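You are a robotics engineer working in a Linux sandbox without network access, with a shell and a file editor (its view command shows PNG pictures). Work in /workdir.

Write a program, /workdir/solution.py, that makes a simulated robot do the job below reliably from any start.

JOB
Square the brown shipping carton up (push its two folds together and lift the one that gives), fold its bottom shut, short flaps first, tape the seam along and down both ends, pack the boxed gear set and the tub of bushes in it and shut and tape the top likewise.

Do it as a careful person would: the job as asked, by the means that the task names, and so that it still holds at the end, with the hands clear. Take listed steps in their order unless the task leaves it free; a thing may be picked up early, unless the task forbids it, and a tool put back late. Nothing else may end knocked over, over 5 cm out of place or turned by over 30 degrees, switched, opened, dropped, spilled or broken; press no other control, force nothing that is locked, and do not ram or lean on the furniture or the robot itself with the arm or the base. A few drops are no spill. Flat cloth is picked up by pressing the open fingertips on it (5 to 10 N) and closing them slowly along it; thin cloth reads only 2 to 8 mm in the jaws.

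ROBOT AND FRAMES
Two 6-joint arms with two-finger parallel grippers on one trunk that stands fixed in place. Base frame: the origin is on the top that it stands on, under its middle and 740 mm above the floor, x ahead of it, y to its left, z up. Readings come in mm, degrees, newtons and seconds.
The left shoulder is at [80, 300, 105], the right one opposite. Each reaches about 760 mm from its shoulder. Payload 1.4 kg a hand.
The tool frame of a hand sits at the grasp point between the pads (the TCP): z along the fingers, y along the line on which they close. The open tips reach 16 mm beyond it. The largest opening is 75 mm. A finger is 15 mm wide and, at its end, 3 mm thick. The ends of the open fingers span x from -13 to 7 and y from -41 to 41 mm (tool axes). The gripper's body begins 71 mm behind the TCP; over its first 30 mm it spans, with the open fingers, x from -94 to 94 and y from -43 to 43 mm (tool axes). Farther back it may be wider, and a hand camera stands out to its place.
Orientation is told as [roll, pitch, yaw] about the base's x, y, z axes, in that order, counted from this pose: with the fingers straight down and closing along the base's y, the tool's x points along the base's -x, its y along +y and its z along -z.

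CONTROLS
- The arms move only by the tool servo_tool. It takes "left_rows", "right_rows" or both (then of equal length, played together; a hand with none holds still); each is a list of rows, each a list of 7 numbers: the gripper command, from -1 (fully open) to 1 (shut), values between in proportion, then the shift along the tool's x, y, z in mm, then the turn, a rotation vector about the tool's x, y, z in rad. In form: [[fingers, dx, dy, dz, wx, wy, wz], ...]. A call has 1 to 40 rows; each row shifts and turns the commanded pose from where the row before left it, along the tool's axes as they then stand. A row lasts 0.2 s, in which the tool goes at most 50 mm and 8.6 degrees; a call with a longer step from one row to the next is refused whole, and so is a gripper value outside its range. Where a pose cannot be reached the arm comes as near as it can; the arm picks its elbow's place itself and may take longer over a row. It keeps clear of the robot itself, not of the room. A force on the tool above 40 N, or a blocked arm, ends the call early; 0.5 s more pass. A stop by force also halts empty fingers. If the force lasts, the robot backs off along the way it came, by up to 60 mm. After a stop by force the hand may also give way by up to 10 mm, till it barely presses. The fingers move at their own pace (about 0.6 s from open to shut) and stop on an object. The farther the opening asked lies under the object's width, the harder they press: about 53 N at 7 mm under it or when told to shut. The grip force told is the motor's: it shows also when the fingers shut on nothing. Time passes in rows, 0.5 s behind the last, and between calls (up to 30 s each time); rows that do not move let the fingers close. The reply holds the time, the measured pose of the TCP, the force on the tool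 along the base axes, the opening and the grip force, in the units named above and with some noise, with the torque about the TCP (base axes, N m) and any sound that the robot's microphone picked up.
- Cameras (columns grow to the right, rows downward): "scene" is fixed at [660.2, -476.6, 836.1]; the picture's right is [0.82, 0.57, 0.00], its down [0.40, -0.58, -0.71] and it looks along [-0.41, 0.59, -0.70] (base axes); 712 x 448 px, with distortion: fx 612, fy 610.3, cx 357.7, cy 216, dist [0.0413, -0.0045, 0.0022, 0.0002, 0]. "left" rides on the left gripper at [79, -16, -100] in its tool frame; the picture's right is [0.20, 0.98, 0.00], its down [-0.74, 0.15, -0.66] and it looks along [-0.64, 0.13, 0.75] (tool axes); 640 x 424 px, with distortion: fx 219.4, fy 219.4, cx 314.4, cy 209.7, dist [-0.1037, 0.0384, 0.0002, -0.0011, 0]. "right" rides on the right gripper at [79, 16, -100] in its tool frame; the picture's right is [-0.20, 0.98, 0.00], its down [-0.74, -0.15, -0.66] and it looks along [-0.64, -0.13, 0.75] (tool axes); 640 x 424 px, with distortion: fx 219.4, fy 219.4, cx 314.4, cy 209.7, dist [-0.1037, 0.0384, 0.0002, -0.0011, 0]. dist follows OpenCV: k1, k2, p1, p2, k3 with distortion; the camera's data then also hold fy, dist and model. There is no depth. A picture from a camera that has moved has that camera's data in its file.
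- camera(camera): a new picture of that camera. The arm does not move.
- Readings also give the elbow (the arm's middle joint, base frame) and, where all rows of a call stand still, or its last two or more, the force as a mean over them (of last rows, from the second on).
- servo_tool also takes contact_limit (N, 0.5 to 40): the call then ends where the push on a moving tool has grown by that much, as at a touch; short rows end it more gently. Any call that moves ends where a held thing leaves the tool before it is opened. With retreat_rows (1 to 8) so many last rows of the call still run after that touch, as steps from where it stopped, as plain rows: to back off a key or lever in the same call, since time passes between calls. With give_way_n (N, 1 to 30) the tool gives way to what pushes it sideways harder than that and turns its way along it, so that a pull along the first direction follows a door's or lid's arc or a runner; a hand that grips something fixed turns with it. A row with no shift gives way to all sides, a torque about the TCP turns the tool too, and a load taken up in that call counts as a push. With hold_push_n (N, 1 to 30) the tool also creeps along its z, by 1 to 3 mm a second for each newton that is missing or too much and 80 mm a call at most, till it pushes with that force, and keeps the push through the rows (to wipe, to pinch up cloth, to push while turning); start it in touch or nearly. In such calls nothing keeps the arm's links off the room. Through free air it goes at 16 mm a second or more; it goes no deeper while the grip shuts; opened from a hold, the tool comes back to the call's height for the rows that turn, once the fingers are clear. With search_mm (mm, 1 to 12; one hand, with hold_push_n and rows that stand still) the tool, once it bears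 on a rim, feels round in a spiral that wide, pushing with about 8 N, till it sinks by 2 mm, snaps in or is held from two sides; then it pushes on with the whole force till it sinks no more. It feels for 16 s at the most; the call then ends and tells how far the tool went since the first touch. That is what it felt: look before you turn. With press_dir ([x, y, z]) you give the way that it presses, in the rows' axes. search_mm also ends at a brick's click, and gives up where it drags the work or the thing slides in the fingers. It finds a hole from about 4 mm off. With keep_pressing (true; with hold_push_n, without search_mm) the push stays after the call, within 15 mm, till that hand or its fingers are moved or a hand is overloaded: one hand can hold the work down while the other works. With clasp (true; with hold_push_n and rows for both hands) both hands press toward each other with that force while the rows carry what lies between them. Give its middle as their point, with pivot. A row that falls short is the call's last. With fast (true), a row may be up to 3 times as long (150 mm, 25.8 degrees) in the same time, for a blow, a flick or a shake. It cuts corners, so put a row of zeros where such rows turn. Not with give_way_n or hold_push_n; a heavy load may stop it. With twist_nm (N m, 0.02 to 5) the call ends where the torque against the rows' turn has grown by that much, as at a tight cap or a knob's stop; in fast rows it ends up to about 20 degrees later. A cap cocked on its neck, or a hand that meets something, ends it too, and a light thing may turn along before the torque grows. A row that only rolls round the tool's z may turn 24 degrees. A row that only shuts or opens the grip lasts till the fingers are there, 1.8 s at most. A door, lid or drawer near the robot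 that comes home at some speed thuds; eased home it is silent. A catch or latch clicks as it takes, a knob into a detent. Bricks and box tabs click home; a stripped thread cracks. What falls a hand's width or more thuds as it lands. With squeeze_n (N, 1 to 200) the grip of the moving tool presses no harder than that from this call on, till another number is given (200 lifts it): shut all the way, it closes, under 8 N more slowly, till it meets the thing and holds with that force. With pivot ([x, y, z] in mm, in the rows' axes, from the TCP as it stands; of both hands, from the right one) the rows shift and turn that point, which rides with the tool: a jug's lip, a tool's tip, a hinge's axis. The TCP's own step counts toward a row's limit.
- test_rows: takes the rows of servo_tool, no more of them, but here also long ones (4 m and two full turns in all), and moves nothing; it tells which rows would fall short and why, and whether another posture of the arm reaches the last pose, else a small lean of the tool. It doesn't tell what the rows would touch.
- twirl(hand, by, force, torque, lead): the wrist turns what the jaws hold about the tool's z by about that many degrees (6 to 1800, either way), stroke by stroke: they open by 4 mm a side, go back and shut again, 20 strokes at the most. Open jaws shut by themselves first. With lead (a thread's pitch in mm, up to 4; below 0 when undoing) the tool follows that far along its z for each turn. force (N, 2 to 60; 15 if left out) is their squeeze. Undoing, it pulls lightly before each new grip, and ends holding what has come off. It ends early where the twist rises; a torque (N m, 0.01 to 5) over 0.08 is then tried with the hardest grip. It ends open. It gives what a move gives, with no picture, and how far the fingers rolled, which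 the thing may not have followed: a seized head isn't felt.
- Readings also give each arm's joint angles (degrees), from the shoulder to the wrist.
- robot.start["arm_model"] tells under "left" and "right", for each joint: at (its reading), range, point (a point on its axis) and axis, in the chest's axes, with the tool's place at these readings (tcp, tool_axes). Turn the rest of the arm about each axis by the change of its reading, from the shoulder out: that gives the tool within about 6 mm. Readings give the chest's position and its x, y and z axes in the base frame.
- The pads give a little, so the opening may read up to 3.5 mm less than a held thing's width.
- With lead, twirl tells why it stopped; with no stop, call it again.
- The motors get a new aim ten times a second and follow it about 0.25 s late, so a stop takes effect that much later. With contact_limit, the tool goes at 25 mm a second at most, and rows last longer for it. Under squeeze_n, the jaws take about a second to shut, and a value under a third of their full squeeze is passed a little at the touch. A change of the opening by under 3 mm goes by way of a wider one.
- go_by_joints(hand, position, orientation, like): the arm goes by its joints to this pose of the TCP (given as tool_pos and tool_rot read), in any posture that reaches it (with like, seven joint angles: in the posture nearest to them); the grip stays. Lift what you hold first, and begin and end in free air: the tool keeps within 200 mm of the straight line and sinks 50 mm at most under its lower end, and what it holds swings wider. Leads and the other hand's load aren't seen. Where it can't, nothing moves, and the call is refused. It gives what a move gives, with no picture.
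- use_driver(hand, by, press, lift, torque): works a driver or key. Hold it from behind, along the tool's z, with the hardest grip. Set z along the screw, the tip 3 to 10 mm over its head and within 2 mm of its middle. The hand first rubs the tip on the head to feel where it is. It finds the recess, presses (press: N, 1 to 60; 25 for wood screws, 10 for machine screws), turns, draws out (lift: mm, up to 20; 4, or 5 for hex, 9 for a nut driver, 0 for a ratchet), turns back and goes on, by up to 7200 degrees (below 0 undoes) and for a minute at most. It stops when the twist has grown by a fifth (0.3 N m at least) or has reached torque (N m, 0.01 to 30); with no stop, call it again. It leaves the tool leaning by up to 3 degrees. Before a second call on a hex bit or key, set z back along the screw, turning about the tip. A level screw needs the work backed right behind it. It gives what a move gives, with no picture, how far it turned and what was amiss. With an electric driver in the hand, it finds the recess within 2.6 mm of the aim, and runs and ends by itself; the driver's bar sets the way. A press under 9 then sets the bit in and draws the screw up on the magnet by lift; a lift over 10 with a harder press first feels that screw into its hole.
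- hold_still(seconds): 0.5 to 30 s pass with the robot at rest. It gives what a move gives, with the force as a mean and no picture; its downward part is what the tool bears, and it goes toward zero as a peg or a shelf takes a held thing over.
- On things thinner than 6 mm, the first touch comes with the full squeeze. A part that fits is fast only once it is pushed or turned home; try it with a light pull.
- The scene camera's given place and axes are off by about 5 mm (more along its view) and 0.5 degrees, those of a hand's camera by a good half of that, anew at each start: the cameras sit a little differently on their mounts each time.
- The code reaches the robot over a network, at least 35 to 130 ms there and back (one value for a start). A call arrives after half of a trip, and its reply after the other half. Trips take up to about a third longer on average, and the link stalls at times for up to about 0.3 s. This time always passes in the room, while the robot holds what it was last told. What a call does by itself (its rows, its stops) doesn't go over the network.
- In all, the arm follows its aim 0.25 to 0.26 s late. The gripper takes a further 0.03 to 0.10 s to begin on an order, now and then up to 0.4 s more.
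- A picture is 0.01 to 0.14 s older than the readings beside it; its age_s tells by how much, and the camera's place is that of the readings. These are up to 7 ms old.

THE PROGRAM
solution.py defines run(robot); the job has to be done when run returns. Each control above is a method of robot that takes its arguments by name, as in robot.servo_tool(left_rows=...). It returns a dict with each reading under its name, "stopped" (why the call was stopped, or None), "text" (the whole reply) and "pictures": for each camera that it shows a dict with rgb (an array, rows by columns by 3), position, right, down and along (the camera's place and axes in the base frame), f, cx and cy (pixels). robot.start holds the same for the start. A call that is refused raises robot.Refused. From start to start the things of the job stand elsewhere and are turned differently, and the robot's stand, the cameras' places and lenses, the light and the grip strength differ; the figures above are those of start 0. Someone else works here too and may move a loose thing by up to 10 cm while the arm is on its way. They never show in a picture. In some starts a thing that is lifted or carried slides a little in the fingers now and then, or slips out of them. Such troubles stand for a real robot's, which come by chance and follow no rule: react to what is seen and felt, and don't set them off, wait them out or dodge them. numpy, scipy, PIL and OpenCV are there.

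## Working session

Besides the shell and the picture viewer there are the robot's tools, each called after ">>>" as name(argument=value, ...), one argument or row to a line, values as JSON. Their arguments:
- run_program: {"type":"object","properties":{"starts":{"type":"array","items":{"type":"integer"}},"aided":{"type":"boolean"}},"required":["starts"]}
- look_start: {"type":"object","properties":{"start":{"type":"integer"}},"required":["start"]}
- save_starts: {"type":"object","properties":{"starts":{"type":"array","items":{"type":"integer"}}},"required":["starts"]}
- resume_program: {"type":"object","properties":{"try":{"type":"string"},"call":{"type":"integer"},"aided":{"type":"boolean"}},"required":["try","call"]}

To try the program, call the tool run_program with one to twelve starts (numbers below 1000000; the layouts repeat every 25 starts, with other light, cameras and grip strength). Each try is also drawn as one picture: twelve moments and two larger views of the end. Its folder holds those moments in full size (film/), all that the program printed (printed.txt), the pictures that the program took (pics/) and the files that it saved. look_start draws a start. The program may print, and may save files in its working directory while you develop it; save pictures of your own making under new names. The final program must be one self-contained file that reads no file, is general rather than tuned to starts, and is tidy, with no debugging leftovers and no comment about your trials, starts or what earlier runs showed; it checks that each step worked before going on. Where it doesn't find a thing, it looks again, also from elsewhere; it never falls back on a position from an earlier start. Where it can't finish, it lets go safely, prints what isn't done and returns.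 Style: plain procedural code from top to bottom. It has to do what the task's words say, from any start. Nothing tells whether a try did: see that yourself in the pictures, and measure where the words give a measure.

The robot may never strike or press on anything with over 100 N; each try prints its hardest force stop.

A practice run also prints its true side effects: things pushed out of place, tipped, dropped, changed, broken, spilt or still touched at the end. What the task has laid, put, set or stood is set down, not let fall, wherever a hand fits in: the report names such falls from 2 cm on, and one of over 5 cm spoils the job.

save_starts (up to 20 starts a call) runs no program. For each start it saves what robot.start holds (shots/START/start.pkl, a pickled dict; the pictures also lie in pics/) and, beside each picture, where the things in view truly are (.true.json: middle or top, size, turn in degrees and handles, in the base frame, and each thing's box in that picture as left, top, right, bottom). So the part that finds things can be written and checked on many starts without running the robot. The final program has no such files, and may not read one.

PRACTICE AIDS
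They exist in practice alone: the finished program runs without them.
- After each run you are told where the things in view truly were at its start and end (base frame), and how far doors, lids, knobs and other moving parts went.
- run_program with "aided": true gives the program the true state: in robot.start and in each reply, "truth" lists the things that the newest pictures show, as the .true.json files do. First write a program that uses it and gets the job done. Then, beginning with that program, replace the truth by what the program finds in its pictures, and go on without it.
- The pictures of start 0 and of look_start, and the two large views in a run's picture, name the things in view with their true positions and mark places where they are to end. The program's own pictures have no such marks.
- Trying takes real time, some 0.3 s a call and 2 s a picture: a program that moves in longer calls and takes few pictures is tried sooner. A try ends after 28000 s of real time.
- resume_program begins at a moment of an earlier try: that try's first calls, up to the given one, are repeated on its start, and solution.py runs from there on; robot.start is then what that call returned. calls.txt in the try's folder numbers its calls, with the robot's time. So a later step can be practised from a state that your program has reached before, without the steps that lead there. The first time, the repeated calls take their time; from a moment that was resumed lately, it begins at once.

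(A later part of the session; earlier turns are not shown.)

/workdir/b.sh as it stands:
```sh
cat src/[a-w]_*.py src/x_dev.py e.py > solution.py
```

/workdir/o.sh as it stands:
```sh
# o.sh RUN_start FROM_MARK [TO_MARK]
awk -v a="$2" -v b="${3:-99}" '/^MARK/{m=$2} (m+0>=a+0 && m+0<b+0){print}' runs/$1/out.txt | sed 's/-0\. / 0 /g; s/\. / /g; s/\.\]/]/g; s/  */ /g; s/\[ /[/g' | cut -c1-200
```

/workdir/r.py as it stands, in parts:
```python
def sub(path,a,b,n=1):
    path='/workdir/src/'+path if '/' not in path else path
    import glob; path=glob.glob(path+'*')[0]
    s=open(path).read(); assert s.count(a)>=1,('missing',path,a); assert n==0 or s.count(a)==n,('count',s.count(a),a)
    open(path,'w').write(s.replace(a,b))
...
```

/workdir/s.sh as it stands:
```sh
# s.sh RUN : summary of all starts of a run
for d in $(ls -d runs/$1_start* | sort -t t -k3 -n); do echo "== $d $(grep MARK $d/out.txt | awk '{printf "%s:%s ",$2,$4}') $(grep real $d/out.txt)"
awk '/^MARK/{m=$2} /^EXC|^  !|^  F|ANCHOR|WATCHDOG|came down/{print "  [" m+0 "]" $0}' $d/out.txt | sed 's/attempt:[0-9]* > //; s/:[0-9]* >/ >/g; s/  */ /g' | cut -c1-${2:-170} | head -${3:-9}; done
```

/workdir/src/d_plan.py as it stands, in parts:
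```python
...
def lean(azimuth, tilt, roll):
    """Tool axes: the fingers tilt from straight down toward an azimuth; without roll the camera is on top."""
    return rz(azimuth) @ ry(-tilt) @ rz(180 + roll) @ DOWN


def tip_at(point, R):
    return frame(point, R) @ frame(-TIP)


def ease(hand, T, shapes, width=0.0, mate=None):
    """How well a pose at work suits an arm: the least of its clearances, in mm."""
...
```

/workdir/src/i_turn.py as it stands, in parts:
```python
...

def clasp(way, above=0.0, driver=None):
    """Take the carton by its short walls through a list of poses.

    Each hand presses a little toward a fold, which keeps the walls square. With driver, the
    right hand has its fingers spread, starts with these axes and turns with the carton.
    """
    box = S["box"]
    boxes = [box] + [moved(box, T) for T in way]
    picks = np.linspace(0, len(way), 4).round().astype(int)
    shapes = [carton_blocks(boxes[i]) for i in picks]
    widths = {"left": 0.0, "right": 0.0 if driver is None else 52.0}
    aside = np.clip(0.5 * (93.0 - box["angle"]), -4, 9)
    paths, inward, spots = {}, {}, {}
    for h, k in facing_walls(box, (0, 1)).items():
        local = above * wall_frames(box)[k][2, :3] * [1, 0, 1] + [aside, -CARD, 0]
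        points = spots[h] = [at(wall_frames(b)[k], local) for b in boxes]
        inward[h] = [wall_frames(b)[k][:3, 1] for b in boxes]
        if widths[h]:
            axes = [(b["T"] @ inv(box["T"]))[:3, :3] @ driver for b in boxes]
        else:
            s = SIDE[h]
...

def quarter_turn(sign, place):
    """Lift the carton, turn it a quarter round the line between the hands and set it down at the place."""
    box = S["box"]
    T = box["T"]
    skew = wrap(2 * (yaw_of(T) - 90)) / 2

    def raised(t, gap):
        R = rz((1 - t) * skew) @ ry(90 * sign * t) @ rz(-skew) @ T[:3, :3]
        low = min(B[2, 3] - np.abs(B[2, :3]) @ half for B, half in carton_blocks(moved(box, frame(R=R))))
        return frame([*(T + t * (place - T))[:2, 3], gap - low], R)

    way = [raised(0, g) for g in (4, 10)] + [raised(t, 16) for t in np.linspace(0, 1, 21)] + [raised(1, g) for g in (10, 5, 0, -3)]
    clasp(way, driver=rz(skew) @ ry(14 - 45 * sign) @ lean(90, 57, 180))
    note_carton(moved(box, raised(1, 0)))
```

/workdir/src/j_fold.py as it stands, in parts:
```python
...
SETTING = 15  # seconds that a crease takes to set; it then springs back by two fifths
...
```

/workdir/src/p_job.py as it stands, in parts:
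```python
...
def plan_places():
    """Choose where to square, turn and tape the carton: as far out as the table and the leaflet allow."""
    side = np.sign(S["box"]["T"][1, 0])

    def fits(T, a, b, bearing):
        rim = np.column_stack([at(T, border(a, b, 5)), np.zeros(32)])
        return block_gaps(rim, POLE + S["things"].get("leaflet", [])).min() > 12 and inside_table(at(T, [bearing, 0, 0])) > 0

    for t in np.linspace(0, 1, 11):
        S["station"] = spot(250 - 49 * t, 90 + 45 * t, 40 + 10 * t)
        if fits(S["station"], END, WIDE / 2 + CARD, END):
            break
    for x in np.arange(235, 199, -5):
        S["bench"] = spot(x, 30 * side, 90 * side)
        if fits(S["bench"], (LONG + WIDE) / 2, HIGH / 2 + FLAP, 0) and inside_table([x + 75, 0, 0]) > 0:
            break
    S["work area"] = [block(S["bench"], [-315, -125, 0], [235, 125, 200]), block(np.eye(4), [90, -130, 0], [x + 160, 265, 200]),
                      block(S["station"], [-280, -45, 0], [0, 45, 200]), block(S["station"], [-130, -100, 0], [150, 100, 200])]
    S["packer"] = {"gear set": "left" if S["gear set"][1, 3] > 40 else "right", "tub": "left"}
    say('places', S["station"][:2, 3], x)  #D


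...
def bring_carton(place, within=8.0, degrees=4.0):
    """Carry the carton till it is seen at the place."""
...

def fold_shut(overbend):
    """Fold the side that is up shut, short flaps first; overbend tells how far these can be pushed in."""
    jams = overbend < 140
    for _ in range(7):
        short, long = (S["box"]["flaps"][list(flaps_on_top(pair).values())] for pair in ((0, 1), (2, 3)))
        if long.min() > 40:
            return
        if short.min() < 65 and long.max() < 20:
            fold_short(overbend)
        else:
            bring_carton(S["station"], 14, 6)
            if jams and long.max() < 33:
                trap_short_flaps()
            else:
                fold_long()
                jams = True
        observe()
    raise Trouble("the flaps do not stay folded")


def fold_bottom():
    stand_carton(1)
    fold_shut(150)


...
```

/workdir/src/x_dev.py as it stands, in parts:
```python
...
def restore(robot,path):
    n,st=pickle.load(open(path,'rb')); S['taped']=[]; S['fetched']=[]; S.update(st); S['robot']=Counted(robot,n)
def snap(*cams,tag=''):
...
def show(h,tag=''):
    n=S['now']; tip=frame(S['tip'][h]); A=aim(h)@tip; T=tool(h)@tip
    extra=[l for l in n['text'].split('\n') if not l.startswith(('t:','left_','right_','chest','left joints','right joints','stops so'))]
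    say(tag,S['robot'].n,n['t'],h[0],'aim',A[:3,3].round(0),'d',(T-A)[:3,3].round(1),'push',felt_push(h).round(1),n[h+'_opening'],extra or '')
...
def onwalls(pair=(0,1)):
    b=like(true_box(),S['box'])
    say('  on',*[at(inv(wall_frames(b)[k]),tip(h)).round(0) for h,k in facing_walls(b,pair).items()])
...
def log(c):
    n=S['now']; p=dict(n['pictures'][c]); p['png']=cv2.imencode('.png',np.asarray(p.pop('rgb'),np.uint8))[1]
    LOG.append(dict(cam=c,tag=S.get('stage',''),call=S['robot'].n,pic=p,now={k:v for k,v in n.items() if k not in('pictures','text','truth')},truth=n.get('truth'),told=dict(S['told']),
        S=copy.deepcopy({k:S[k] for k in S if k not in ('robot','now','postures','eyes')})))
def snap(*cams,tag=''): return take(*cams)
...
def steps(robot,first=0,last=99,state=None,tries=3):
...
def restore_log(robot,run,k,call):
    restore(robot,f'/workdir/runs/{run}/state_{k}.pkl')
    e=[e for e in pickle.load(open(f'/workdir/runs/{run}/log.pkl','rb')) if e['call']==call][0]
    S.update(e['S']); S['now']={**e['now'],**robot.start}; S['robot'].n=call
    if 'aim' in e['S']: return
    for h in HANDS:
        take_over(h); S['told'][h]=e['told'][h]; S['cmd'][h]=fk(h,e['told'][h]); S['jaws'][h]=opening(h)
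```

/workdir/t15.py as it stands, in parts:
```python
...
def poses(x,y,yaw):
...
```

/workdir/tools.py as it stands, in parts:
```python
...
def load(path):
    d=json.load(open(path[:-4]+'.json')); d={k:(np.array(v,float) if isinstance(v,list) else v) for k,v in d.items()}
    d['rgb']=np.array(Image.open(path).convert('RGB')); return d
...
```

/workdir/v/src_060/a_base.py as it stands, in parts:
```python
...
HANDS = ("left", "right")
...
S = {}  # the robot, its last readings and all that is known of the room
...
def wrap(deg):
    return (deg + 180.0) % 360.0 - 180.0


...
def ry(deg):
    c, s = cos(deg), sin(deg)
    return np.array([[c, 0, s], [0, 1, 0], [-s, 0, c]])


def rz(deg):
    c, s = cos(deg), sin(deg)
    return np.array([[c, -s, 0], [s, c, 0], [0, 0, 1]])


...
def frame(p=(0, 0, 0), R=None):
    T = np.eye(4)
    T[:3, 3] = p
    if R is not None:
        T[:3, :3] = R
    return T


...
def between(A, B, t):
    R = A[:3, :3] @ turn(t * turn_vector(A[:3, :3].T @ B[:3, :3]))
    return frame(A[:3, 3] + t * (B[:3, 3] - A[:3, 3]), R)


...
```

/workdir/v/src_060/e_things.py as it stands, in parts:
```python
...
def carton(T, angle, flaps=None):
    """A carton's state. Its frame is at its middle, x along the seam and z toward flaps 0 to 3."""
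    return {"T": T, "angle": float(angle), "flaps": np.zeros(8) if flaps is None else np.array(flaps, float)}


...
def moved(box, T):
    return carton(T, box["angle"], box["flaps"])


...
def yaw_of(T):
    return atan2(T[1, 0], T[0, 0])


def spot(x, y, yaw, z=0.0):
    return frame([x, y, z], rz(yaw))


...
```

```bash
cd /workdir && sh o.sh 080_start6 0
```

```text
[225 85 0] [(array([455.1, -96.7, 130.1]), array([210., 5., 150])), (array([503.7, -104.4, 50 ]), array([210., 68., 50]))]
easiest left 25 [-65 50 -80]
slack 7.0
 on [2 -11 -12] [-4 -3 -19]
 193 362.3 l aim [230 196 92] d [-1.5 -1.3 -0.1] push [-0.5 -3.9 1.9] 0.0 
 193 362.3 r aim [230 -28 88] d [1.4 -0.8 -2.5] push [-2.4 3.3 2.5] 52.4 
 on [2 -11 -11] [-4 -3 -19]
 T [214 78 91] rpy [90 1 -91] a 89.5 [0 0 0 0 1 0 0 0]
 196 363.9 l aim [229 196 119] d [0.2 -0.8 -1.4] push [-1.4 -2.4 3.1] 0.0 
 196 363.9 r aim [228 -28 113] d [7 -0.5 -0.2] push [-2 5.6 1 ] 52.4 
 on [1 -11 -12] [-5 -3 -18]
 T [215 79 120] rpy [78 0 -90] a 85.2 [0 0 0 0 1 0 0 0]
 199 365.5 l aim [229 196 139] d [-1.3 -1.2 -1.7] push [-1 -2.4 3.1] 0.0 
 199 365.5 r aim [226 -28 134] d [3.1 -1.4 -6.5] push [-1.4 5 1.9] 52.4 
 on [-2 -11 -13] [-2 -4 -18]
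 T [213 79 139] rpy [64 1 -90] a 86.2 [0 0 0 0 1 0 0 0]
 202 367.0 l aim [229 196 153] d [-0.6 -1.1 -2.2] push [-1.3 -2.2 3.3] 0.0 
 202 367.0 r aim [224 -28 147] d [3.4 -1.1 -5.6] push [-1.1 5.3 2 ] 52.4 
 on [-4 -11 -12] [-1 -4 -17]
 T [214 79 154] rpy [50 0 -90] a 85.2 [0 0 0 0 1 0 0 0]
 205 368.7 l aim [229 196 159] d [-1.5 -1.2 -2 ] push [-0.9 -2.4 3.2] 0.0 
 205 368.7 r aim [222 -28 154] d [0.8 -1.9 -6.9] push [0 5.9 2 ] 52.4 
 on [-7 -11 -12] [1 -4 -16]
 T [214 79 161] rpy [36 1 -90] a 85.2 [0 0 0 0 1 0 0 0]
 208 370.2 l aim [229 196 157] d [0.9 -0.3 -0.4] push [-1.1 -3 2.8] 0.0 
 208 370.2 r aim [220 -28 153] d [0.9 -1.2 -7.5] push [0 4.9 2.2] 52.4 
 on [-22 -12 -7] [3 -4 -15]
 T [194 83 154] rpy [26 -5 -80] a 73.2 [0 1 0 0 1 0 1 0]
 211 371.7 l aim [229 196 148] d [-4.9 -5.8 3.1] push [-0.3 -1.1 2.4] 0.0 
 211 371.7 r aim [219 -28 144] d [2.4 4.5 -4.4] push [-0.3 1.2 2.3] 52.4 
 on [-52 -13 -9] [8 -6 -13]
 T [190 87 146] rpy [20 -3 -79] a 65.0 [0 1 0 0 1 0 1 0]
 214 373.2 l aim [229 196 131] d [-6.5 -7 3.7] push [0 -1 2] 0.0 
 214 373.2 r aim [218 -28 128] d [2.3 6.7 1.4] push [0 1.5 1 ] 52.4 
 on [-58 -13 -11] [6 -6 -5]
 T [188 87 135] rpy [11 0 -75] a 62.9 [0 2 0 0 1 0 2 0]
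 217 374.8 l aim [229 196 118] d [-4.3 -6.2 3.8] push [-0.7 -0.7 2.2] 0.0 
 217 374.8 r aim [218 -28 115] d [3.7 7.9 5 ] push [-0.7 0.6 0.9] 52.3 
 on [-64 -13 -10] [2 -7 -8]
 T [190 88 128] rpy [3 0 -73] a 62.7 [0 2 0 0 1 0 2 0]
 on [-64 -13 -9] [2 -7 -7]
 T [190 88 128] rpy [3 0 -73] a 62.7 [0 2 0 0 1 0 2 0]
```

```bash
cd /workdir && ls runs/080_start6/pics | grep png | tr '\n' ' '; python3 - <<'EOF'
import glob,cv2,numpy as np
sc=sorted(glob.glob('runs/080_start6/pics/*scene.png'))[-9:]; lf=sorted(glob.glob('runs/080_start6/pics/*left.png'))[-9:]
rows=[np.hstack([cv2.resize(cv2.imread(f),(480,310)) for f in L[3:6]]) for L in (sc,lf)]
cv2.imwrite('v/a.png',np.clip(np.vstack(rows)*1.5,0,255).astype('uint8'))
EOF
```

```text
226_right.png 234_scene.png 235_left.png 237_scene.png 238_left.png 240_scene.png 241_left.png 243_scene.png 244_left.png 246_scene.png 247_left.png 249_scene.png 250_left.png 252_scene.png 253_left.png 255_scene.png 256_left.png 258_scene.png 259_left.png 
```

View /workdir/v/a.png

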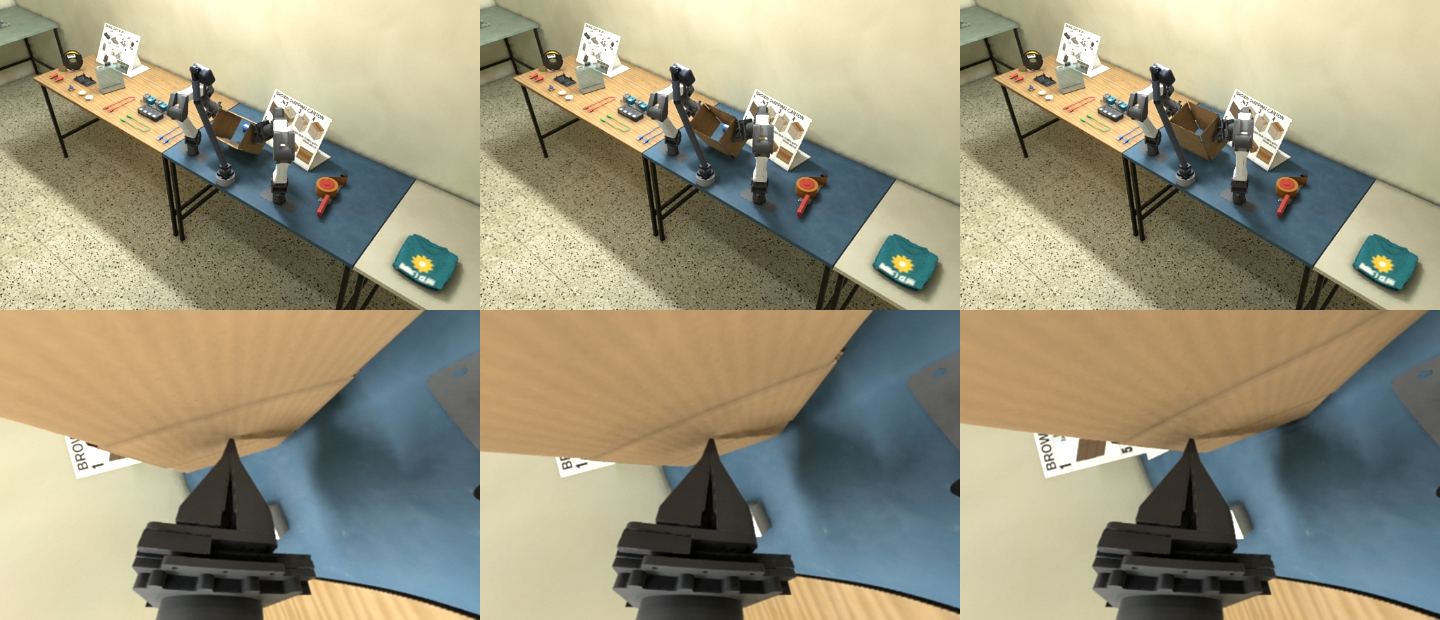

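```bash
cd /workdir && sed -i "s/k not in ('robot','now','postures','eyes')/k not in ('robot','now','postures','eyes','each')/" src/x_dev.py && cat > e.py <<'EOF'
CLASP=12.
def trial(robot):
    restore_log(robot,'079_start6',3,187)
    S['split']=5; S['cams']=['scene']
    S['each']=lambda:([show(h,' .') for h in HANDS],onwalls())
    place = spot(S["bench"][0, 3], 85, 90); axis=S["box"]["T"][:3, 2]
    quarter_turn(-np.sign(axis[0]), place)
EOF
sh b.sh
```

```text
(no output)
```

>>> resume_program(
  try="079_start6",
  call=187,
  aided=true,
)

```text
start 6: the program ran to its end; ended at 373 s after 18 calls; force stops 0; side effects: none; picture: runs/081_start6/film.png
truly, at the start (base frame, mm): boxed gear set middle [175.0, 201.0, 18.0], turned -137.0 degrees; brown shipping carton inside top [95.0, -91.0, 79.0], turned -101.0 degrees; tub of bushes middle [144.0, 93.0, 19.0], turned 86.0 degrees; brown shipping carton back top flap middle [191.0, -264.0, 11.0], turned to 0.0 degrees (shut 90.0, open 0.0); red tape gun middle [224.0, -470.0, 29.0], turned 11.0 degrees; brown shipping carton front top flap middle [221.0, -117.0, 2.0], turned to 0.0 degrees (shut 90.0, open 0.0); brown shipping carton back wall middle [107.0, -247.0, 11.0], turned to 178.0 degrees (shut 90.0, open 0.0); carton leaflet middle [464.0, -108.0, 133.0], turned -100.0 degrees; brown shipping carton left top flap middle [223.0, -86.0, 8.0], turned to 0.0 degrees (shut 90.0, open 0.0); brown shipping carton left wall middle [142.0, -70.0, 8.0], turned to 2.0 degrees (shut 90.0, open 0.0); brown shipping carton right bottom flap middle [20.0, -260.0, 4.0], turned to -0.0 degrees (shut 90.0, open 0.0); brown shipping carton back bottom flap middle [22.0, -230.0,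 11.0], turned to 0.0 degrees (shut 90.0, open 0.0); brown shipping carton front bottom flap middle [51.0, -83.0, 2.0], turned to 0.0 degrees (shut 90.0, open 0.0); blue motor lead middle [149.0, 520.0, 3.0]; brown shipping carton left bottom flap middle [61.0, -54.0, 8.0], turned to 0.0 degrees (shut 90.0, open 0.0); blue plug middle [25.0, 494.0, 7.0], turned 90.0 degrees
truly, at the end (base frame, mm): brown shipping carton middle [117.0, 88.0, 124.0], turned -70.0 degrees; brown shipping carton inside top [189.0, 114.0, 166.0], turned -70.0 degrees; tub of bushes middle [419.0, 193.0, 19.0], turned 88.0 degrees; brown shipping carton right wall middle [229.0, -19.0, 124.0], turned to 65.7 degrees (shut 90.0, open 0.0); brown shipping carton left wall middle [159.0, 183.0, 124.0], turned to 65.7 degrees (shut 90.0, open 0.0); brown shipping carton right top flap middle [228.0, -18.0, 42.0], turned to 0.0 degrees (shut 90.0, open 0.0); brown shipping carton right bottom flap middle [229.0, -18.0, 206.0], turned to 1.4 degrees (shut 90.0, open 0.0); brown shipping carton left bottom flap middle [159.0, 183.0, 206.0], turned to 0.0 degrees (shut 90.0, open 0.0); brown shipping carton left top flap middle [159.0, 183.0, 42.0], turned to -0.3 degrees (shut 90.0, open 0.0); brown shipping carton back wall middle [270.0, 77.0, 124.0], turned to 114.3 degrees (shut 90.0, open 0.0); brown shipping carton back top flap middle [270.0, 77.0, 38.0], turned to 0.0 degrees (shut 90.0, open 0.0); brown shipping carton back bottom flap middle [270.0, 77.0, 210.0], turned to 0.0 degrees (shut 90.0, open 0.0); brown shipping carton front bottom flap middle [117.0, 88.0, 210.0], turned to 0.1 degrees (shut 90.0, open 0.0); brown shipping carton front top flap middle [118.0, 88.0, 38.0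], turned to 1.4 degrees (shut 90.0, open 0.0); carton leaflet middle [464.0, -108.0, 133.0], turned -100.0 degrees; blue motor lead middle [149.0, 520.0, 3.0]
truly, parts that move: brown shipping carton back top flap turns from 90 (shut) to 0 (open) degrees: 0 at the start, 0 to 0 on the way, 0 at the end; brown shipping carton front top flap turns from 90 (shut) to 0 (open) degrees: 0 at the start, 0 to 4.3 on the way, 1.4 at the end; brown shipping carton back wall turns from 90 (shut) to 0 (open) degrees: 178 at the start, 88.5 to 178 on the way, 114.3 at the end; brown shipping carton left top flap turns from 90 (shut) to 0 (open) degrees: 0 at the start, -0.3 to 1.2 on the way, -0.3 at the end; brown shipping carton left wall turns from 90 (shut) to 0 (open) degrees: 2 at the start, 2 to 91.5 on the way, 65.7 at the end; brown shipping carton right bottom flap turns from 90 (shut) to 0 (open) degrees: -0 at the start, -0 to 3.2 on the way, 1.4 at the end; brown shipping carton back bottom flap turns from 90 (shut) to 0 (open) degrees: 0 at the start, 0 to 0 on the way, 0 at the end; brown shipping carton front bottom flap turns from 90 (shut) to 0 (open) degrees: 0 at the start, 0 to 0.2 on the way, 0.1 at the end
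```

```bash
cd /workdir && sh o.sh 081_start6 0; cat > t25.py <<'EOF'
from lib import *
import pickle
n,st=pickle.load(open('runs/078_start6/state_3.pkl','rb')); S.update(st)
for h in HANDS: S['errors'][h]=np.zeros((8,6))
S['things']={}
for x in (200,235):
  for y in (-24,-70,-109,-140):
    for roll in (0,180):
        row=[]
        for phi in range(-70,91,10):
            best=max((ease('right',tip_at([x,y,135],ry(phi)@lean(90,t,roll)),None,52).min(),t) for t in range(45,91,5))
            row.append('%3d/%d'%best if best[0]>0 else '   .  ')
        print(x,y,roll,' '.join(row))
EOF
python3 t25.py
```

```text
easiest left 25 [-65 50 -80]
slack 8.1
 on [2 -11 -10] [-3 -2 -18]
 193 362.6 l aim [229 195 110] d [0.5 -1.1 -0.2] push [-1.5 -7.3 3 ] 0.0 
 193 362.6 r aim [229 -27 105] d [7 -0.7 -0.3] push [-2.5 10.2 1.1] 52.6 
 on [2 -10 -10] [-5 -3 -18]
 T [218 79 112] rpy [83 0 -90] a 85.7 [0 0 0 0 1 0 0 0]
 195 364.4 l aim [229 195 145] d [-0.3 -1.7 -0.4] push [-1.3 -7.5 2.7] 0.0 
 195 364.4 r aim [225 -27 139] d [4.4 -1.8 -6.8] push [-1.5 9.7 2 ] 52.6 
 on [-2 -10 -11] [-1 -3 -17]
 T [216 78 145] rpy [59 2 -91] a 86.5 [0 1 0 0 1 0 0 0]
 197 366.1 l aim [229 195 159] d [0.3 -1.4 0.4] push [-1.2 -8.2 2.2] 0.0 
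 197 366.1 r aim [222 -27 154] d [-0.1 -2 -10.1] push [0 8.6 3.3] 52.6 
 on [-6 -10 -10] [1 -4 -16]
 T [214 79 160] rpy [36 2 -92] a 86.8 [0 2 0 0 1 0 0 0]
 199 367.9 l aim [229 195 152] d [-6.3 -10.1 6.9] push [-0.9 -2.6 3 ] 0.0 
 199 367.9 r aim [219 -27 148] d [2.1 9.6 2.4] push [0.1 3.3 1.9] 52.5 
 on [-64 -13 -9] [2 -8 -9]
 T [189 90 151] rpy [23 -5 -73] a 56.6 [0 2 0 0 1 0 1 0]
 201 369.6 l aim [229 195 126] d [-11.1 -15.9 15.7] push [0.4 -2.9 0 ] 0.0 
 201 369.6 r aim [218 -27 123] d [4.2 12.1 12.3] push [-0.9 3.2 -0.4] 52.2 
 on [-65 -13 -8] [-6 -6 -1]
 T [190 87 136] rpy [13 -1 -68] a 53.2 [0 3 0 0 0 0 3 0]
 203 370.8 l aim [229 195 118] d [-8.7 -16.7 18.8] push [-0.4 -1.6 0 ] 0.0 
 203 370.8 r aim [218 -27 115] d [4.7 10.7 14.1] push [-1.7 4 -1.3] 52.3 
 on [-66 -13 -8] [-5 -6 -3]
 T [191 86 133] rpy [11 0 -69] a 53.1 [0 3 0 0 0 0 4 0]
 on [-65 -13 -8] [-5 -6 -2]
 T [191 86 133] rpy [11 0 -69] a 53.1 [0 3 0 0 0 0 4 0]
real 46
200 -24 0    .      .      .      .      .      .      .      .      .      .      .      .      .      .      .      .      .  
200 -24 180  17/45  31/45  43/45  54/45  65/45  75/45  84/45  92/45  91/50  75/50  61/50  48/50  36/50  26/80  22/80  20/80  10/75
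200 -70 0    .     1/45   1/55    .      .      .      .      .      .      .      .      .     1/50   1/55    .      .      .  
200 -70 180   7/45  21/45  34/45  46/45  57/45  66/45  70/45  75/45  72/50  61/50  49/55  40/55  25/60  17/60   9/85   8/85   4/85
200 -109 0    .      .    12/45  17/50  22/55  26/60  28/65  32/65  33/65  34/65  29/65  21/70  15/75   4/80    .      .      .  
200 -109 180   3/45  18/45  30/45  42/45  47/45  50/45  54/45  59/45  51/50  44/60  31/60  21/65  10/70   0/75    .      .      .  
200 -140 0    .    10/70  17/45  27/45  33/50  36/60  37/45  31/65  21/70  11/70   3/75    .      .      .      .      .      .  
200 -140 180   0/45  10/45  20/45  32/45  40/45  45/65  48/45  44/50  30/55  16/55   1/55    .      .      .      .      .      .  
235 -24 0   8/85   4/50    .      .      .      .      .      .      .      .      .      .      .      .      .     4/75   3/75
235 -24 180  16/45  30/45  43/45  56/45  68/45  80/45  91/45  93/50  85/50  71/50  58/50  45/50  31/55  26/85  25/85  24/85  13/80
235 -70 0   6/85   4/85   7/50   4/60    .      .      .      .      .      .      .     4/45   6/55   2/60    .      .      .  
235 -70 180   5/45  20/45  34/45  47/45  60/45  72/45  84/45  84/50  69/50  57/55  48/55  33/60  22/60  14/65  13/90  13/90   6/90
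235 -109 0   2/80   5/80  14/45  22/50  28/55  32/60  35/65  35/65  35/65  36/65  29/65  20/70  12/75   5/80    .      .      .  
235 -109 180   1/45  16/45  30/45  43/45  56/45  69/45  75/50  68/55  54/55  43/60  31/65  19/70   9/75   0/80    .      .      .  
235 -140 0   3/70  13/70  19/65  29/45  41/45  49/50  55/55  41/60  28/65  16/70   5/75    .      .      .      .      .      .  
235 -140 180    .    14/45  29/45  42/45  55/45  68/45  62/55  46/55  30/60  15/60    .      .      .      .      .      .      .  
```

```bash
cd /workdir && cat r.py; python3 - <<'EOF'
from r import *
sub('i_','''def clasp(way, above=0.0, driver=None):
    """Take the carton by its short walls through a list of poses.
''','''def clasp(way, above=0.0, driver=None, angles=None):
    """Take the carton by its short walls through a list of poses, and of angles between its walls.
''')
sub('i_','''    boxes = [box] + [moved(box, T) for T in way]
''','''    aside = np.clip(0.4 * (91.0 - box["angle"]), -4, 6) if angles is None else 21 * np.sign(90 - box["angle"])
    angles = [box["angle"]] * len(way) if angles is None else angles
    boxes = [box] + [carton(T, angle, box["flaps"]) for T, angle in zip(way, angles)]
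''')
sub('i_','''    aside = np.clip(0.5 * (93.0 - box["angle"]), -4, 9)
''','')
sub('i_','''def quarter_turn(''','''def true_up(place):
    """Shear the standing carton past square till its creases have set, and leave it at the place."""
    T, start = S["box"]["T"], S["box"]["angle"]
    end = 90 + 0.65 * (90 - start)
    goal = frame([*place[:2, 3], T[2, 3]], rz(wrap(2 * (yaw_of(place) - yaw_of(T))) / 2) @ T[:3, :3])
    angles = np.r_[np.linspace(start, end, 24), [end] * 5 * SETTING, np.linspace(end, 90, 8)]
    clasp([between(T, goal, t) for t in np.clip((np.arange(len(angles)) - 5) / 20, 0, 1)], angles=angles)


def quarter_turn(''')
sub('p_','''    place = spot(S["bench"][0, 3], 85, 90)
    for _ in range(4):''','''    place = S["stand"]
    for _ in range(4):''')
sub('p_','''    S["work area"] =''','''    S["stand"] = spot(x, 85, 90)
    S["work area"] =''')
sub('p_','''def fold_shut(overbend):
    """Fold the side that is up shut, short flaps first; overbend tells how far these can be pushed in."""''','''def fold_shut(place, overbend):
    """Fold the side that is up shut, first the short flaps at the place; overbend tells how far they can be pushed in."""''')
sub('p_','''    for _ in range(7):
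        short''','''    for _ in range(8):
        short''')
sub('p_','''        if short.min() < 65 and long.max() < 20:
            fold_short''','''        if abs(S["box"]["angle"] - 90) > 13:
            true_up(place)
        elif short.min() < 65 and long.max() < 20:
            bring_carton(place, *((14, 6) if jams else (25, 14)))
            fold_short''')
sub('p_','fold_shut(150)','fold_shut(S["stand"], 150)')
sub('p_','''    bring_carton(S["station"], 14, 6)
    fold_shut(128)''','''    fold_shut(S["station"], 128)''')
sub('x_',"S.update(st); S['robot']","S.update(st); 'bench' in S and S.setdefault('stand',spot(S['bench'][0,3],85,90)); S['robot']")
EOF
cat > e.py <<'EOF'
def trial(robot):
    restore_log(robot,'079_start6',3,199); S['far']=True
    steps(robot,3,99,True,3)
EOF
sh b.sh
```

```text
def sub(path,a,b,n=1):
    path='/workdir/src/'+path if '/' not in path else path
    import glob; path=glob.glob(path+'*')[0]
    s=open(path).read(); assert s.count(a)>=1,('missing',path,a); assert n==0 or s.count(a)==n,('count',s.count(a),a)
    open(path,'w').write(s.replace(a,b))
def redef(path,name,text):
    import glob,re; path=glob.glob('/workdir/src/'+path+'*')[0]; s=open(path).read()
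    i=s.index('\ndef '+name+'(')+1; m=re.search(r'\n\n\n(?=\S)',s[i:]); j=i+m.start()+1 if m else len(s)
    open(path,'w').write(s[:i]+text.strip('\n')+'\n'+s[j:] if text.strip() else s[:i]+s[j+2:])
def add(path,text):
    import glob; path=glob.glob('/workdir/src/'+path+'*')[0]; s=open(path).read()
    open(path,'w').write(s.rstrip('\n')+'\n\n\n'+text.strip('\n')+'\n')
```

>>> resume_program(
  try="079_start6",
  call=199,
  aided=true,
)

```text
start 6: the program ran to its end; ended at 457 s after 45 calls; force stops 0; side effects: none; picture: runs/082_start6/film.png
truly, at the start (base frame, mm): boxed gear set middle [175.0, 201.0, 18.0], turned -137.0 degrees; brown shipping carton inside top [95.0, -91.0, 79.0], turned -101.0 degrees; tub of bushes middle [144.0, 93.0, 19.0], turned 86.0 degrees; brown shipping carton back top flap middle [191.0, -264.0, 11.0], turned to 0.0 degrees (shut 90.0, open 0.0); red tape gun middle [224.0, -470.0, 29.0], turned 11.0 degrees; brown shipping carton front top flap middle [221.0, -117.0, 2.0], turned to 0.0 degrees (shut 90.0, open 0.0); brown shipping carton back wall middle [107.0, -247.0, 11.0], turned to 178.0 degrees (shut 90.0, open 0.0); carton leaflet middle [464.0, -108.0, 133.0], turned -100.0 degrees; brown shipping carton left top flap middle [223.0, -86.0, 8.0], turned to 0.0 degrees (shut 90.0, open 0.0); brown shipping carton left wall middle [142.0, -70.0, 8.0], turned to 2.0 degrees (shut 90.0, open 0.0); brown shipping carton right bottom flap middle [20.0, -260.0, 4.0], turned to -0.0 degrees (shut 90.0, open 0.0); brown shipping carton back bottom flap middle [22.0, -230.0, 11.0], turned to 0.0 degrees (shut 90.0, open 0.0); brown shipping carton front bottom flap middle [51.0, -83.0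, 2.0], turned to 0.0 degrees (shut 90.0, open 0.0); blue motor lead middle [149.0, 520.0, 3.0]; brown shipping carton left bottom flap middle [61.0, -54.0, 8.0], turned to 0.0 degrees (shut 90.0, open 0.0); blue plug middle [25.0, 494.0, 7.0], turned 90.0 degrees
truly, at the end (base frame, mm): brown shipping carton middle [124.0, 98.0, 124.0], turned -69.0 degrees; boxed gear set middle [376.0, 312.0, 18.0], turned 179.0 degrees; brown shipping carton inside top [196.0, 126.0, 166.0], turned -69.0 degrees; tub of bushes middle [419.0, 193.0, 19.0], turned 88.0 degrees; brown shipping carton right bottom flap middle [238.0, 21.0, 202.0], turned to 26.4 degrees (shut 90.0, open 0.0); brown shipping carton back bottom flap middle [287.0, 113.0, 209.0], turned to -16.0 degrees (shut 90.0, open 0.0); brown shipping carton right wall middle [239.0, 4.0, 124.0], turned to 72.6 degrees (shut 90.0, open 0.0); brown shipping carton left bottom flap middle [163.0, 192.0, 205.0], turned to 17.3 degrees (shut 90.0, open 0.0); brown shipping carton back wall middle [277.0, 110.0, 124.0], turned to 107.4 degrees (shut 90.0, open 0.0); carton leaflet middle [464.0, -108.0, 133.0], turned -100.0 degrees; brown shipping carton right top flap middle [239.0, 3.0, 42.0], turned to -1.0 degrees (shut 90.0, open 0.0); brown shipping carton left wall middle [163.0, 203.0, 124.0], turned to 72.6 degrees (shut 90.0, open 0.0); brown shipping carton front bottom flap middle [119.0, 96.0, 210.0], turned to -8.0 degrees (shut 90.0, open 0.0); brown shipping carton back top flap middle [276.0, 109.0, 38.0], turned to 1.6 degrees (shut 90.0, open 0.0); brown shipping carton left top flap middle [163.0, 202.0, 42.0], turned to 1.5 degrees (shut 90.0, open 0.0); brown shipping carton front top flap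 middle [125.0, 98.0, 38.0], turned to 0.4 degrees (shut 90.0, open 0.0)
truly, parts that move: brown shipping carton back top flap turns from 90 (shut) to 0 (open) degrees: 0 at the start, 0 to 6 on the way, 1.6 at the end; brown shipping carton front top flap turns from 90 (shut) to 0 (open) degrees: 0 at the start, -7 to 2.8 on the way, 0.4 at the end; brown shipping carton back wall turns from 90 (shut) to 0 (open) degrees: 178 at the start, 88.5 to 178 on the way, 107.4 at the end; brown shipping carton left top flap turns from 90 (shut) to 0 (open) degrees: 0 at the start, 0 to 2.2 on the way, 1.5 at the end; brown shipping carton left wall turns from 90 (shut) to 0 (open) degrees: 2 at the start, 2 to 91.5 on the way, 72.6 at the end; brown shipping carton right bottom flap turns from 90 (shut) to 0 (open) degrees: -0 at the start, -0 to 48 on the way, 26.4 at the end; brown shipping carton back bottom flap turns from 90 (shut) to 0 (open) degrees: 0 at the start, -31.7 to 0 on the way, -16 at the end; brown shipping carton front bottom flap turns from 90 (shut) to 0 (open) degrees: 0 at the start, -18.2 to 0.2 on the way, -8 at the end
Could not fold the bottom shut: a pose is out of the left arm's reach
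Could not fold the bottom shut: a pose is out of the left arm's reach
Could not fold the bottom shut: a pose is out of the left arm's reach
```

```bash
cd /workdir; sh s.sh 082; sh o.sh 082_start6 0 4 | head -30
```

```text
== runs/082_start6  real 104
 [0]EXC NoWay("a pose is out of the left arm's reach") fold_bottom > fold_shut > true_up > clasp > travel:557
 [0]EXC NoWay("a pose is out of the left arm's reach") fold_bottom > fold_shut > true_up > clasp > travel:557
 [0]EXC NoWay("a pose is out of the left arm's reach") fold_bottom > fold_shut > true_up > clasp > travel:557
easiest left 13 [30 52 180]
easiest right 13 [0 52 180]
bend 150 [37 31]
 T [200 87 124] rpy [0 0 -70] a 56.1 [31 48 -17 -32 1 0 -6 5]
 V 0.59 [215 110 123] yaw -69 a 74 [23 21 -9 -10 2 -2 0 0] | err [14 7 -1] 0.5 1.5 [5 -5 -1 6 0 -1 0 -1]
easiest left 1 [-65 42 135]
easiest right 35 [90 58 80]
EXC NoWay("a pose is out of the left arm's reach") attempt:2425 > fold_bottom:2349 > fold_shut:2332 > true_up:1580 > clasp:1543 > travel:557
 V 0.7 [208 110 123] yaw -68 a 72 [19 25 -5 -15 2 -1 1 1] | err [7 6 -1] 0.6 -0.9 [2 -1 3 1 0 0 0 0]
easiest left 0 [-65 42 135]
easiest right 35 [90 58 80]
EXC NoWay("a pose is out of the left arm's reach") attempt:2425 > fold_bottom:2349 > fold_shut:2332 > true_up:1580 > clasp:1543 > travel:557
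 V 0.73 [209 108 123] yaw -68 a 71 [17 25 -8 -16 2 -2 1 1] | err [8 4 -1] 1.0 -1.7 [-1 -1 0 0 0 -1 1 0]
easiest left 2 [-65 42 135]
easiest right 35 [90 58 80]
EXC NoWay("a pose is out of the left arm's reach") attempt:2425 > fold_bottom:2349 > fold_shut:2332 > true_up:1580 > clasp:1543 > travel:557
 V 0.72 [209 108 123] yaw -68 a 71 [16 27 -8 -16 1 -2 1 1] | err [8 4 -1] 0.9 -1.5 [-1 0 0 0 0 -1 1 0]
real 104
```

```bash
cd /workdir && for d in 069_start0 069_start9 069_start17 069_start4; do grep -B2 '^slack' runs/$d/out.txt | grep easiest | awk '{printf "%s%s ",substr($2,1,1),$3}'; echo; done; cat src/m_pack.py
```

```text
l35 r26 l27 l26 r31 l29 r32 l27 r30 l28 l29 l27 r23 l26 r26 l36 r28 
l36 r29 l29 l25 r31 l27 r28 l27 r31 l29 l27 l26 r21 l28 r21 
l27 r32 l26 l26 r32 l27 r24 l27 r30 l28 r30 
l26 r32 l27 l25 r31 


# ---------------------------------------------------------------- picking up and setting down

HOVER = 65 * EZ
GRIP_WIDTHS = {"gear set": (30, 60), "tub": (30, 60), "gun": (15, 30)}
FLOOR = 2 * CARD


def good_grip(offset, tilt):
    return frame([offset, 0, 28], lean(0, tilt, 180))


def grips(name, for_work):
    """Tool poses in a thing's frame: those to pack or to tape with, or all that do to move it."""
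    if name == "gun":
        return [GUN_GRIP @ frame(R=ry(-4) @ rz(spin)) for spin in ((0,) if for_work else (0, 180))]
    spins = range(0, 360, 180 if name == "gear set" else 30)
    offset = 28 if for_work and name == "gear set" else 0
    return [frame(R=rz(spin)) @ good_grip(offset, tilt) for tilt in ((38,) if for_work else (8, 30, 19, 42)) for spin in spins]


def thing_balls(name):
    if name == "gun":
        return GUN_BALLS
    reach = GOODS[name][0] / 2 - 27
    return np.array([[x, 0, 24, 33] for x in (-reach, 0, reach)])


def in_hand(hand, name, grip):
    """Note that the hand holds a thing; grip is the tool's pose in the thing's frame."""
    balls = thing_balls(name)
    S["things"].pop(name, None)
    S["holds"][hand], S["grip"] = name, grip
    S["held"][hand] = np.column_stack([at(inv(grip), balls[:, :3]), balls[:, 3]])
    if name == "gun":
        S["load"][hand], S["tip"][hand] = (GUN_WEIGHT, at(inv(grip), GUN_MIDDLE)), at(inv(grip), ROLLER)


def empty(hand):
    S["holds"][hand], S["held"][hand], S["load"][hand] = None, np.zeros((0, 4)), (0.0, np.zeros(3))
    S["tip"][hand], S["push"][hand] = np.zeros(3), np.zeros(6)


def grip_ease(hand, T):
    poses = (T, shifted(T, HOVER))
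    if min(ik(hand, P)[1] for P in poses) < -2:
        return -99.0
    low, high = (ease(hand, P, S["things"]["carton"], 75.0) for P in poses)
    return min(low.min(), high[0] + 10, high[1:].min(), 28.0)


def best_grip(hand, name, T, for_work):
    """The grip that suits the hand best for the thing at T, and its ease."""
    shape = S["things"].pop(name, None)
    choices = grips(name, for_work)
    scores = [grip_ease(hand, T @ grip) - 0.05 * k - 0.02 * abs(ik(hand, T @ grip)[0][5]) for k, grip in enumerate(choices)]
    if shape:
        S["things"][name] = shape
    return choices[int(np.argmax(scores))], max(scores)


def make_room(hand, T):
    """Take the other hand away if it is near where this one is to go."""
    other, there = OTHER[hand], np.vstack(body(hand, true_ik(hand, T)[0]))
    if ball_gap(there, body(other, S["aim"][other])[0][:FIXED]) < 50:
        travel(other, HOME + [25 * SIDE[other], -20, 15, 0, 0, 0], margin=14)


def holds_on(hand):
    name = S["holds"][hand]
    say('hold', name, opening(hand))  #D
    return GRIP_WIDTHS[name][0] < opening(hand) < GRIP_WIDTHS[name][1]


def check_hold(hand):
    if not holds_on(hand):
        raise Trouble("the %s has slipped out of the fingers" % S["holds"][hand])


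def release(hand, name):
    jaws({hand: 60.0 if name == "gun" else 75.0}, squeeze_n=200)
    empty(hand)


def see_grip(hand, views):
    """Note how the gun hangs in the fingers, where it may have slid or sagged; True if it is still held well."""
    G, pivot = tool(hand) @ inv(S["first grip"]), frame(S["first grip"][:3, 3])
    views = shaded(views, S["things"]["carton"])

    def hanging(x):
        return G @ pivot @ nudge(x) @ inv(pivot)

    slips = lattice(np.arange(-16, 29, 4), np.arange(-40, 5, 4), np.arange(-3, 31, 3))
    poses = [hanging([along, 0, out, 0, sag, 0]) for along, out, sag in slips]
    scores = sum(weight * evidence(views, kinds, np.array([at(T, points) for T in poses])).mean(1)
                 for kinds, weight, points in LOOKS["held gun"]) - 0.002 * np.linalg.norm(slips, axis=1)
    G = poses[scores.argmax()]
    x, share = fit(views, lambda x: outline("gun", hanging(x)), "red orange card", [6, 1.5, 4, 1, 4, 1], (8, 5, 4))
    in_hand(hand, "gun", inv(hanging(x)) @ tool(hand))
    say('grip', slips[scores.argmax()], scores.max().round(2), x, round(share, 2), S["grip"][:3, 3], atan2(S["grip"][0, 2], -S["grip"][2, 2]).round(1)); gun(hand)  #D
    return S["grip"][2, 3] < 33 and abs(S["grip"][0, 2]) < sin(13)


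def hover_over(hand, name, for_work):
    """Bring the open hand over a thing and look at it from there, till it lies as expected; gives the grip."""
    for _ in range(4):
        grip = best_grip(hand, name, S[name], for_work)[0]
        make_room(hand, S[name] @ grip)
        travel(hand, shifted(S[name] @ grip, HOVER), margin=16)
        settle(hand)
        was, yaws = S[name], [0] if name == "tub" else yaw_of(S[name]) + np.arange(-40, 41, 4)
        now = find(shaded(take(hand, "scene"), S["things"]["carton"]), name, was[:2, 3], (110, 110), yaws)
        far, angle = apart(was, seek(name) if now is None else note(name, now))
        if far < 14 and angle < 8:
            return grip
    raise Trouble("the %s does not stay where it is seen" % name)


def pick(hand, name, for_work):
    """Grip a thing from above and lift it; grip it anew if it is missed or slips."""
    for _ in range(4):
        release(hand, name)
        grip = S["first grip"] = hover_over(hand, name, for_work)
        T = S[name] @ grip
        straight({hand: shifted(T, 34 * EZ)}, 10)
        settle(hand)
        straight({hand: T}, 8)
        if tool(hand)[2, 3] > T[2, 3] + 9:
            say('came down on it')  #D
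            straight({hand: shifted(T, HOVER)}, 10)
            continue
        jaws({hand: 0.0}, squeeze_n=200 if name == "gun" else 35)
        in_hand(hand, name, grip)
        straight({hand: shifted(T, HOVER)}, 10)
        if not holds_on(hand):
            note(name, S[name])
        elif name != "gun" or see_grip(hand, take(hand, "scene")):
            return
        else:
            set_down(hand, S[name])
    release(hand, name)
    raise Trouble("the %s does not stay in the fingers" % name)


def set_down(hand, place):
    """Lower what the hand holds over a place on the table, and let go."""
    name, T = S["holds"][hand], place @ S["grip"]
    straight({hand: shifted(T, 8 * EZ)}, 10)
    check_hold(hand)
    straight({hand: shifted(T, -4 * EZ)}, 3)
    weight, S["tip"][hand] = S["load"][hand]
    if weight:
        straight({hand: shifted(T, -EZ)}, 3, {hand: -weight * EZ}, least=4)
    release(hand, name)
    straight({hand: shifted(T, HOVER)}, 14)
    note(name, place)


def put(hand, place):
    """Carry what the hand holds to a place on the table and set it down."""
    make_room(hand, place @ S["grip"])
    travel(hand, shifted(place @ S["grip"], HOVER), margin=22, pace=0.7)
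    settle(hand, within=3.0)
    check_hold(hand)
    if S["holds"][hand] == "gun":
        see_grip(hand, take(hand, "scene"))
    set_down(hand, place)


def free_places(name, hands, keep_out):
    """Places for a thing that are clear of all else, those handiest for these hands first."""
    balls = thing_balls(name)
    feet = [block(frame(foot(h)), [-45, -105, -105], [45, 105, 100]) for h in HANDS]
    blocks = POLE + feet + [b for other, thing in S["things"].items() if other != name for b in thing]
    spots, found = lattice(np.arange(0, 580, 20), np.arange(-700, 701, 20), 0), []
    for yaw in range(0, 360, {"gun": 15, "gear set": 30, "tub": 45}[name]):
        laid = np.tile(np.column_stack([balls[:, :3] @ rz(yaw).T * [1, 1, 0.3], balls[:, 3]]), (len(spots), 1, 1))
        laid[..., :3] += spots[:, None]
        gaps, clear = (block_gaps(laid.reshape(-1, 4), near).reshape(len(spots), -1).min(1) for near in (blocks, keep_out + feet))
        edge = (inside_table(laid[..., :3]) - laid[..., 3]).min(1)
        held = spots + rz(yaw) @ grips(name, False)[0][:3, 3]
        cost = np.max([np.abs(np.linalg.norm((held - foot(h))[:, :2], axis=1) - 320) for h in hands], axis=0)
        cost -= 2 * np.minimum(gaps, 55) + 2 * np.minimum(edge, 25)
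        found += [(cost[k], *spots[k, :2], yaw) for k in np.flatnonzero((gaps > 22) & (clear > 0) & (edge > 4))]
    return [spot(*place) for _, *place in sorted(found)]


def place_for(name, hand, grip, taker, for_work, keep_out):
    """A free place where this hand can set the thing down and the taker can pick it up, or None."""
    best, tried = (4.0, None), 0
    for place in free_places(name, {hand, taker}, keep_out):
        if tried > 150 or best[0] > 17:
            break
        if ik(hand, place @ grip)[1] > 6 and any(ik(taker, place @ g)[1] > 6 for g in grips(name, for_work)):
            shape, tried = S["things"].pop(name, []), tried + 1
            score = grip_ease(hand, place @ grip)
            S["things"][name] = shape
            if score > best[0]:
                best = max(best, (min(score, best_grip(taker, name, place, for_work)[1]), place), key=lambda b: b[0])
    return best[1]


def hand_to(taker, name, for_work=True, keep_out=()):
    """Move a thing, from hand to hand if need be, till it lies clear of the boxes and in the taker's reach."""
    balls, keep_out = thing_balls(name), list(keep_out)
    for _ in range(4):
        here = np.column_stack([at(S[name], balls[:, :3]), balls[:, 3]])
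        if best_grip(taker, name, S[name], for_work)[1] > 2 and (not keep_out or block_gaps(here, keep_out).min() > -12):
            return
        hand = max(HANDS, key=lambda h: best_grip(h, name, S[name], False)[1] + 15 * (h == taker))
        grip = best_grip(hand, name, S[name], False)[0]
        place = place_for(name, hand, grip, taker, for_work, keep_out)
        if place is None and hand != taker:
            place = place_for(name, hand, grip, taker, False, [])
        if place is None:
            break
        say('move', name, hand, place[:2, 3], round(yaw_of(place)))  #D
        pick(hand, name, False)
        put(hand, place if name == "gun" else on_table(place @ grip @ inv(S["grip"])))
    raise NoWay("there is no free place for the %s" % name)


# ---------------------------------------------------------------- packing

def reaching(hand, T):
    """The pose, leaned away from the shoulder as far as the wrist needs to bend and to clear the carton."""
    axis, middle = unit(np.cross(T[:3, 3] - foot(hand), EZ)), T[:3, 3] + 50 * EZ
    for angle in np.radians(np.arange(0, 46, 2)):
        P = frame(middle, turn(axis * angle)) @ frame(-middle) @ T
        q, spare = true_ik(hand, P)
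        if spare > 5 and block_gaps(body(hand, q)[0][HAND_BALLS:FIXED], S["things"]["carton"]).min() > 0:
            break
    return P


def lower_in(hand, name, end):
    """Set one of the goods down at one end of the open carton."""
    def inside(x, z):
        seam = seam_frame(S["box"])
        return reaching(hand, spot(*seam[:2, 3], yaw_of(seam) + end, FLOOR) @ frame([x, 0, z]) @ good_grip(0, 38))

    way = [(48, 205), (52, 153), (62, 135), (62, 85), (54, 50)]
    observe(hands=[OTHER[hand]])
    make_room(hand, inside(*way[0]))
    travel(hand, inside(*way[0]), margin=20, pace=0.7)
    settle(hand, within=2.5)
    check_hold(hand)
    for point in way[1:] + [(54, 8)]:
        straight({hand: inside(*point)}, 9)
    show(hand)  #D
    straight({hand: inside(54, -3)}, 3)
    show(hand); tell()  #D
    jaws({hand: 70.0})
    empty(hand)
    for point in way[::-1]:
        straight({hand: inside(*point)}, 14)


def is_packed(hand, name):
    """Look into the carton for the colour of one of the goods."""
    points = at(on_table(S["box"]["T"]), lattice(np.arange(-100, 101, 5), np.arange(-65, 66, 5), FLOOR + GOODS[name][2]))
    make_room(hand, tip_at(points.mean(0) + 220 * EZ, lean(-45 * SIDE[hand], 30, 0)))
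    watch(hand, points[::37], 82)
    views = shaded(take(hand), S["things"]["carton"])
    area = 25 * (evidence(views, "blue" if name == "tub" else "paper", points) > 0.3).sum()
    say('packed', name, area)  #D
    return area > 400


def pack(name, end):
    hand = S["packer"][name]
    if name not in S["fetched"] or not is_packed(hand, name):
        hand_to(hand, name)
        pick(hand, name, True)
        S["fetched"].append(name)
        lower_in(hand, name, end)
        if not is_packed(hand, name):
            raise Trouble("the %s is not seen in the carton" % name)
    S["things"].pop(name, None)
```

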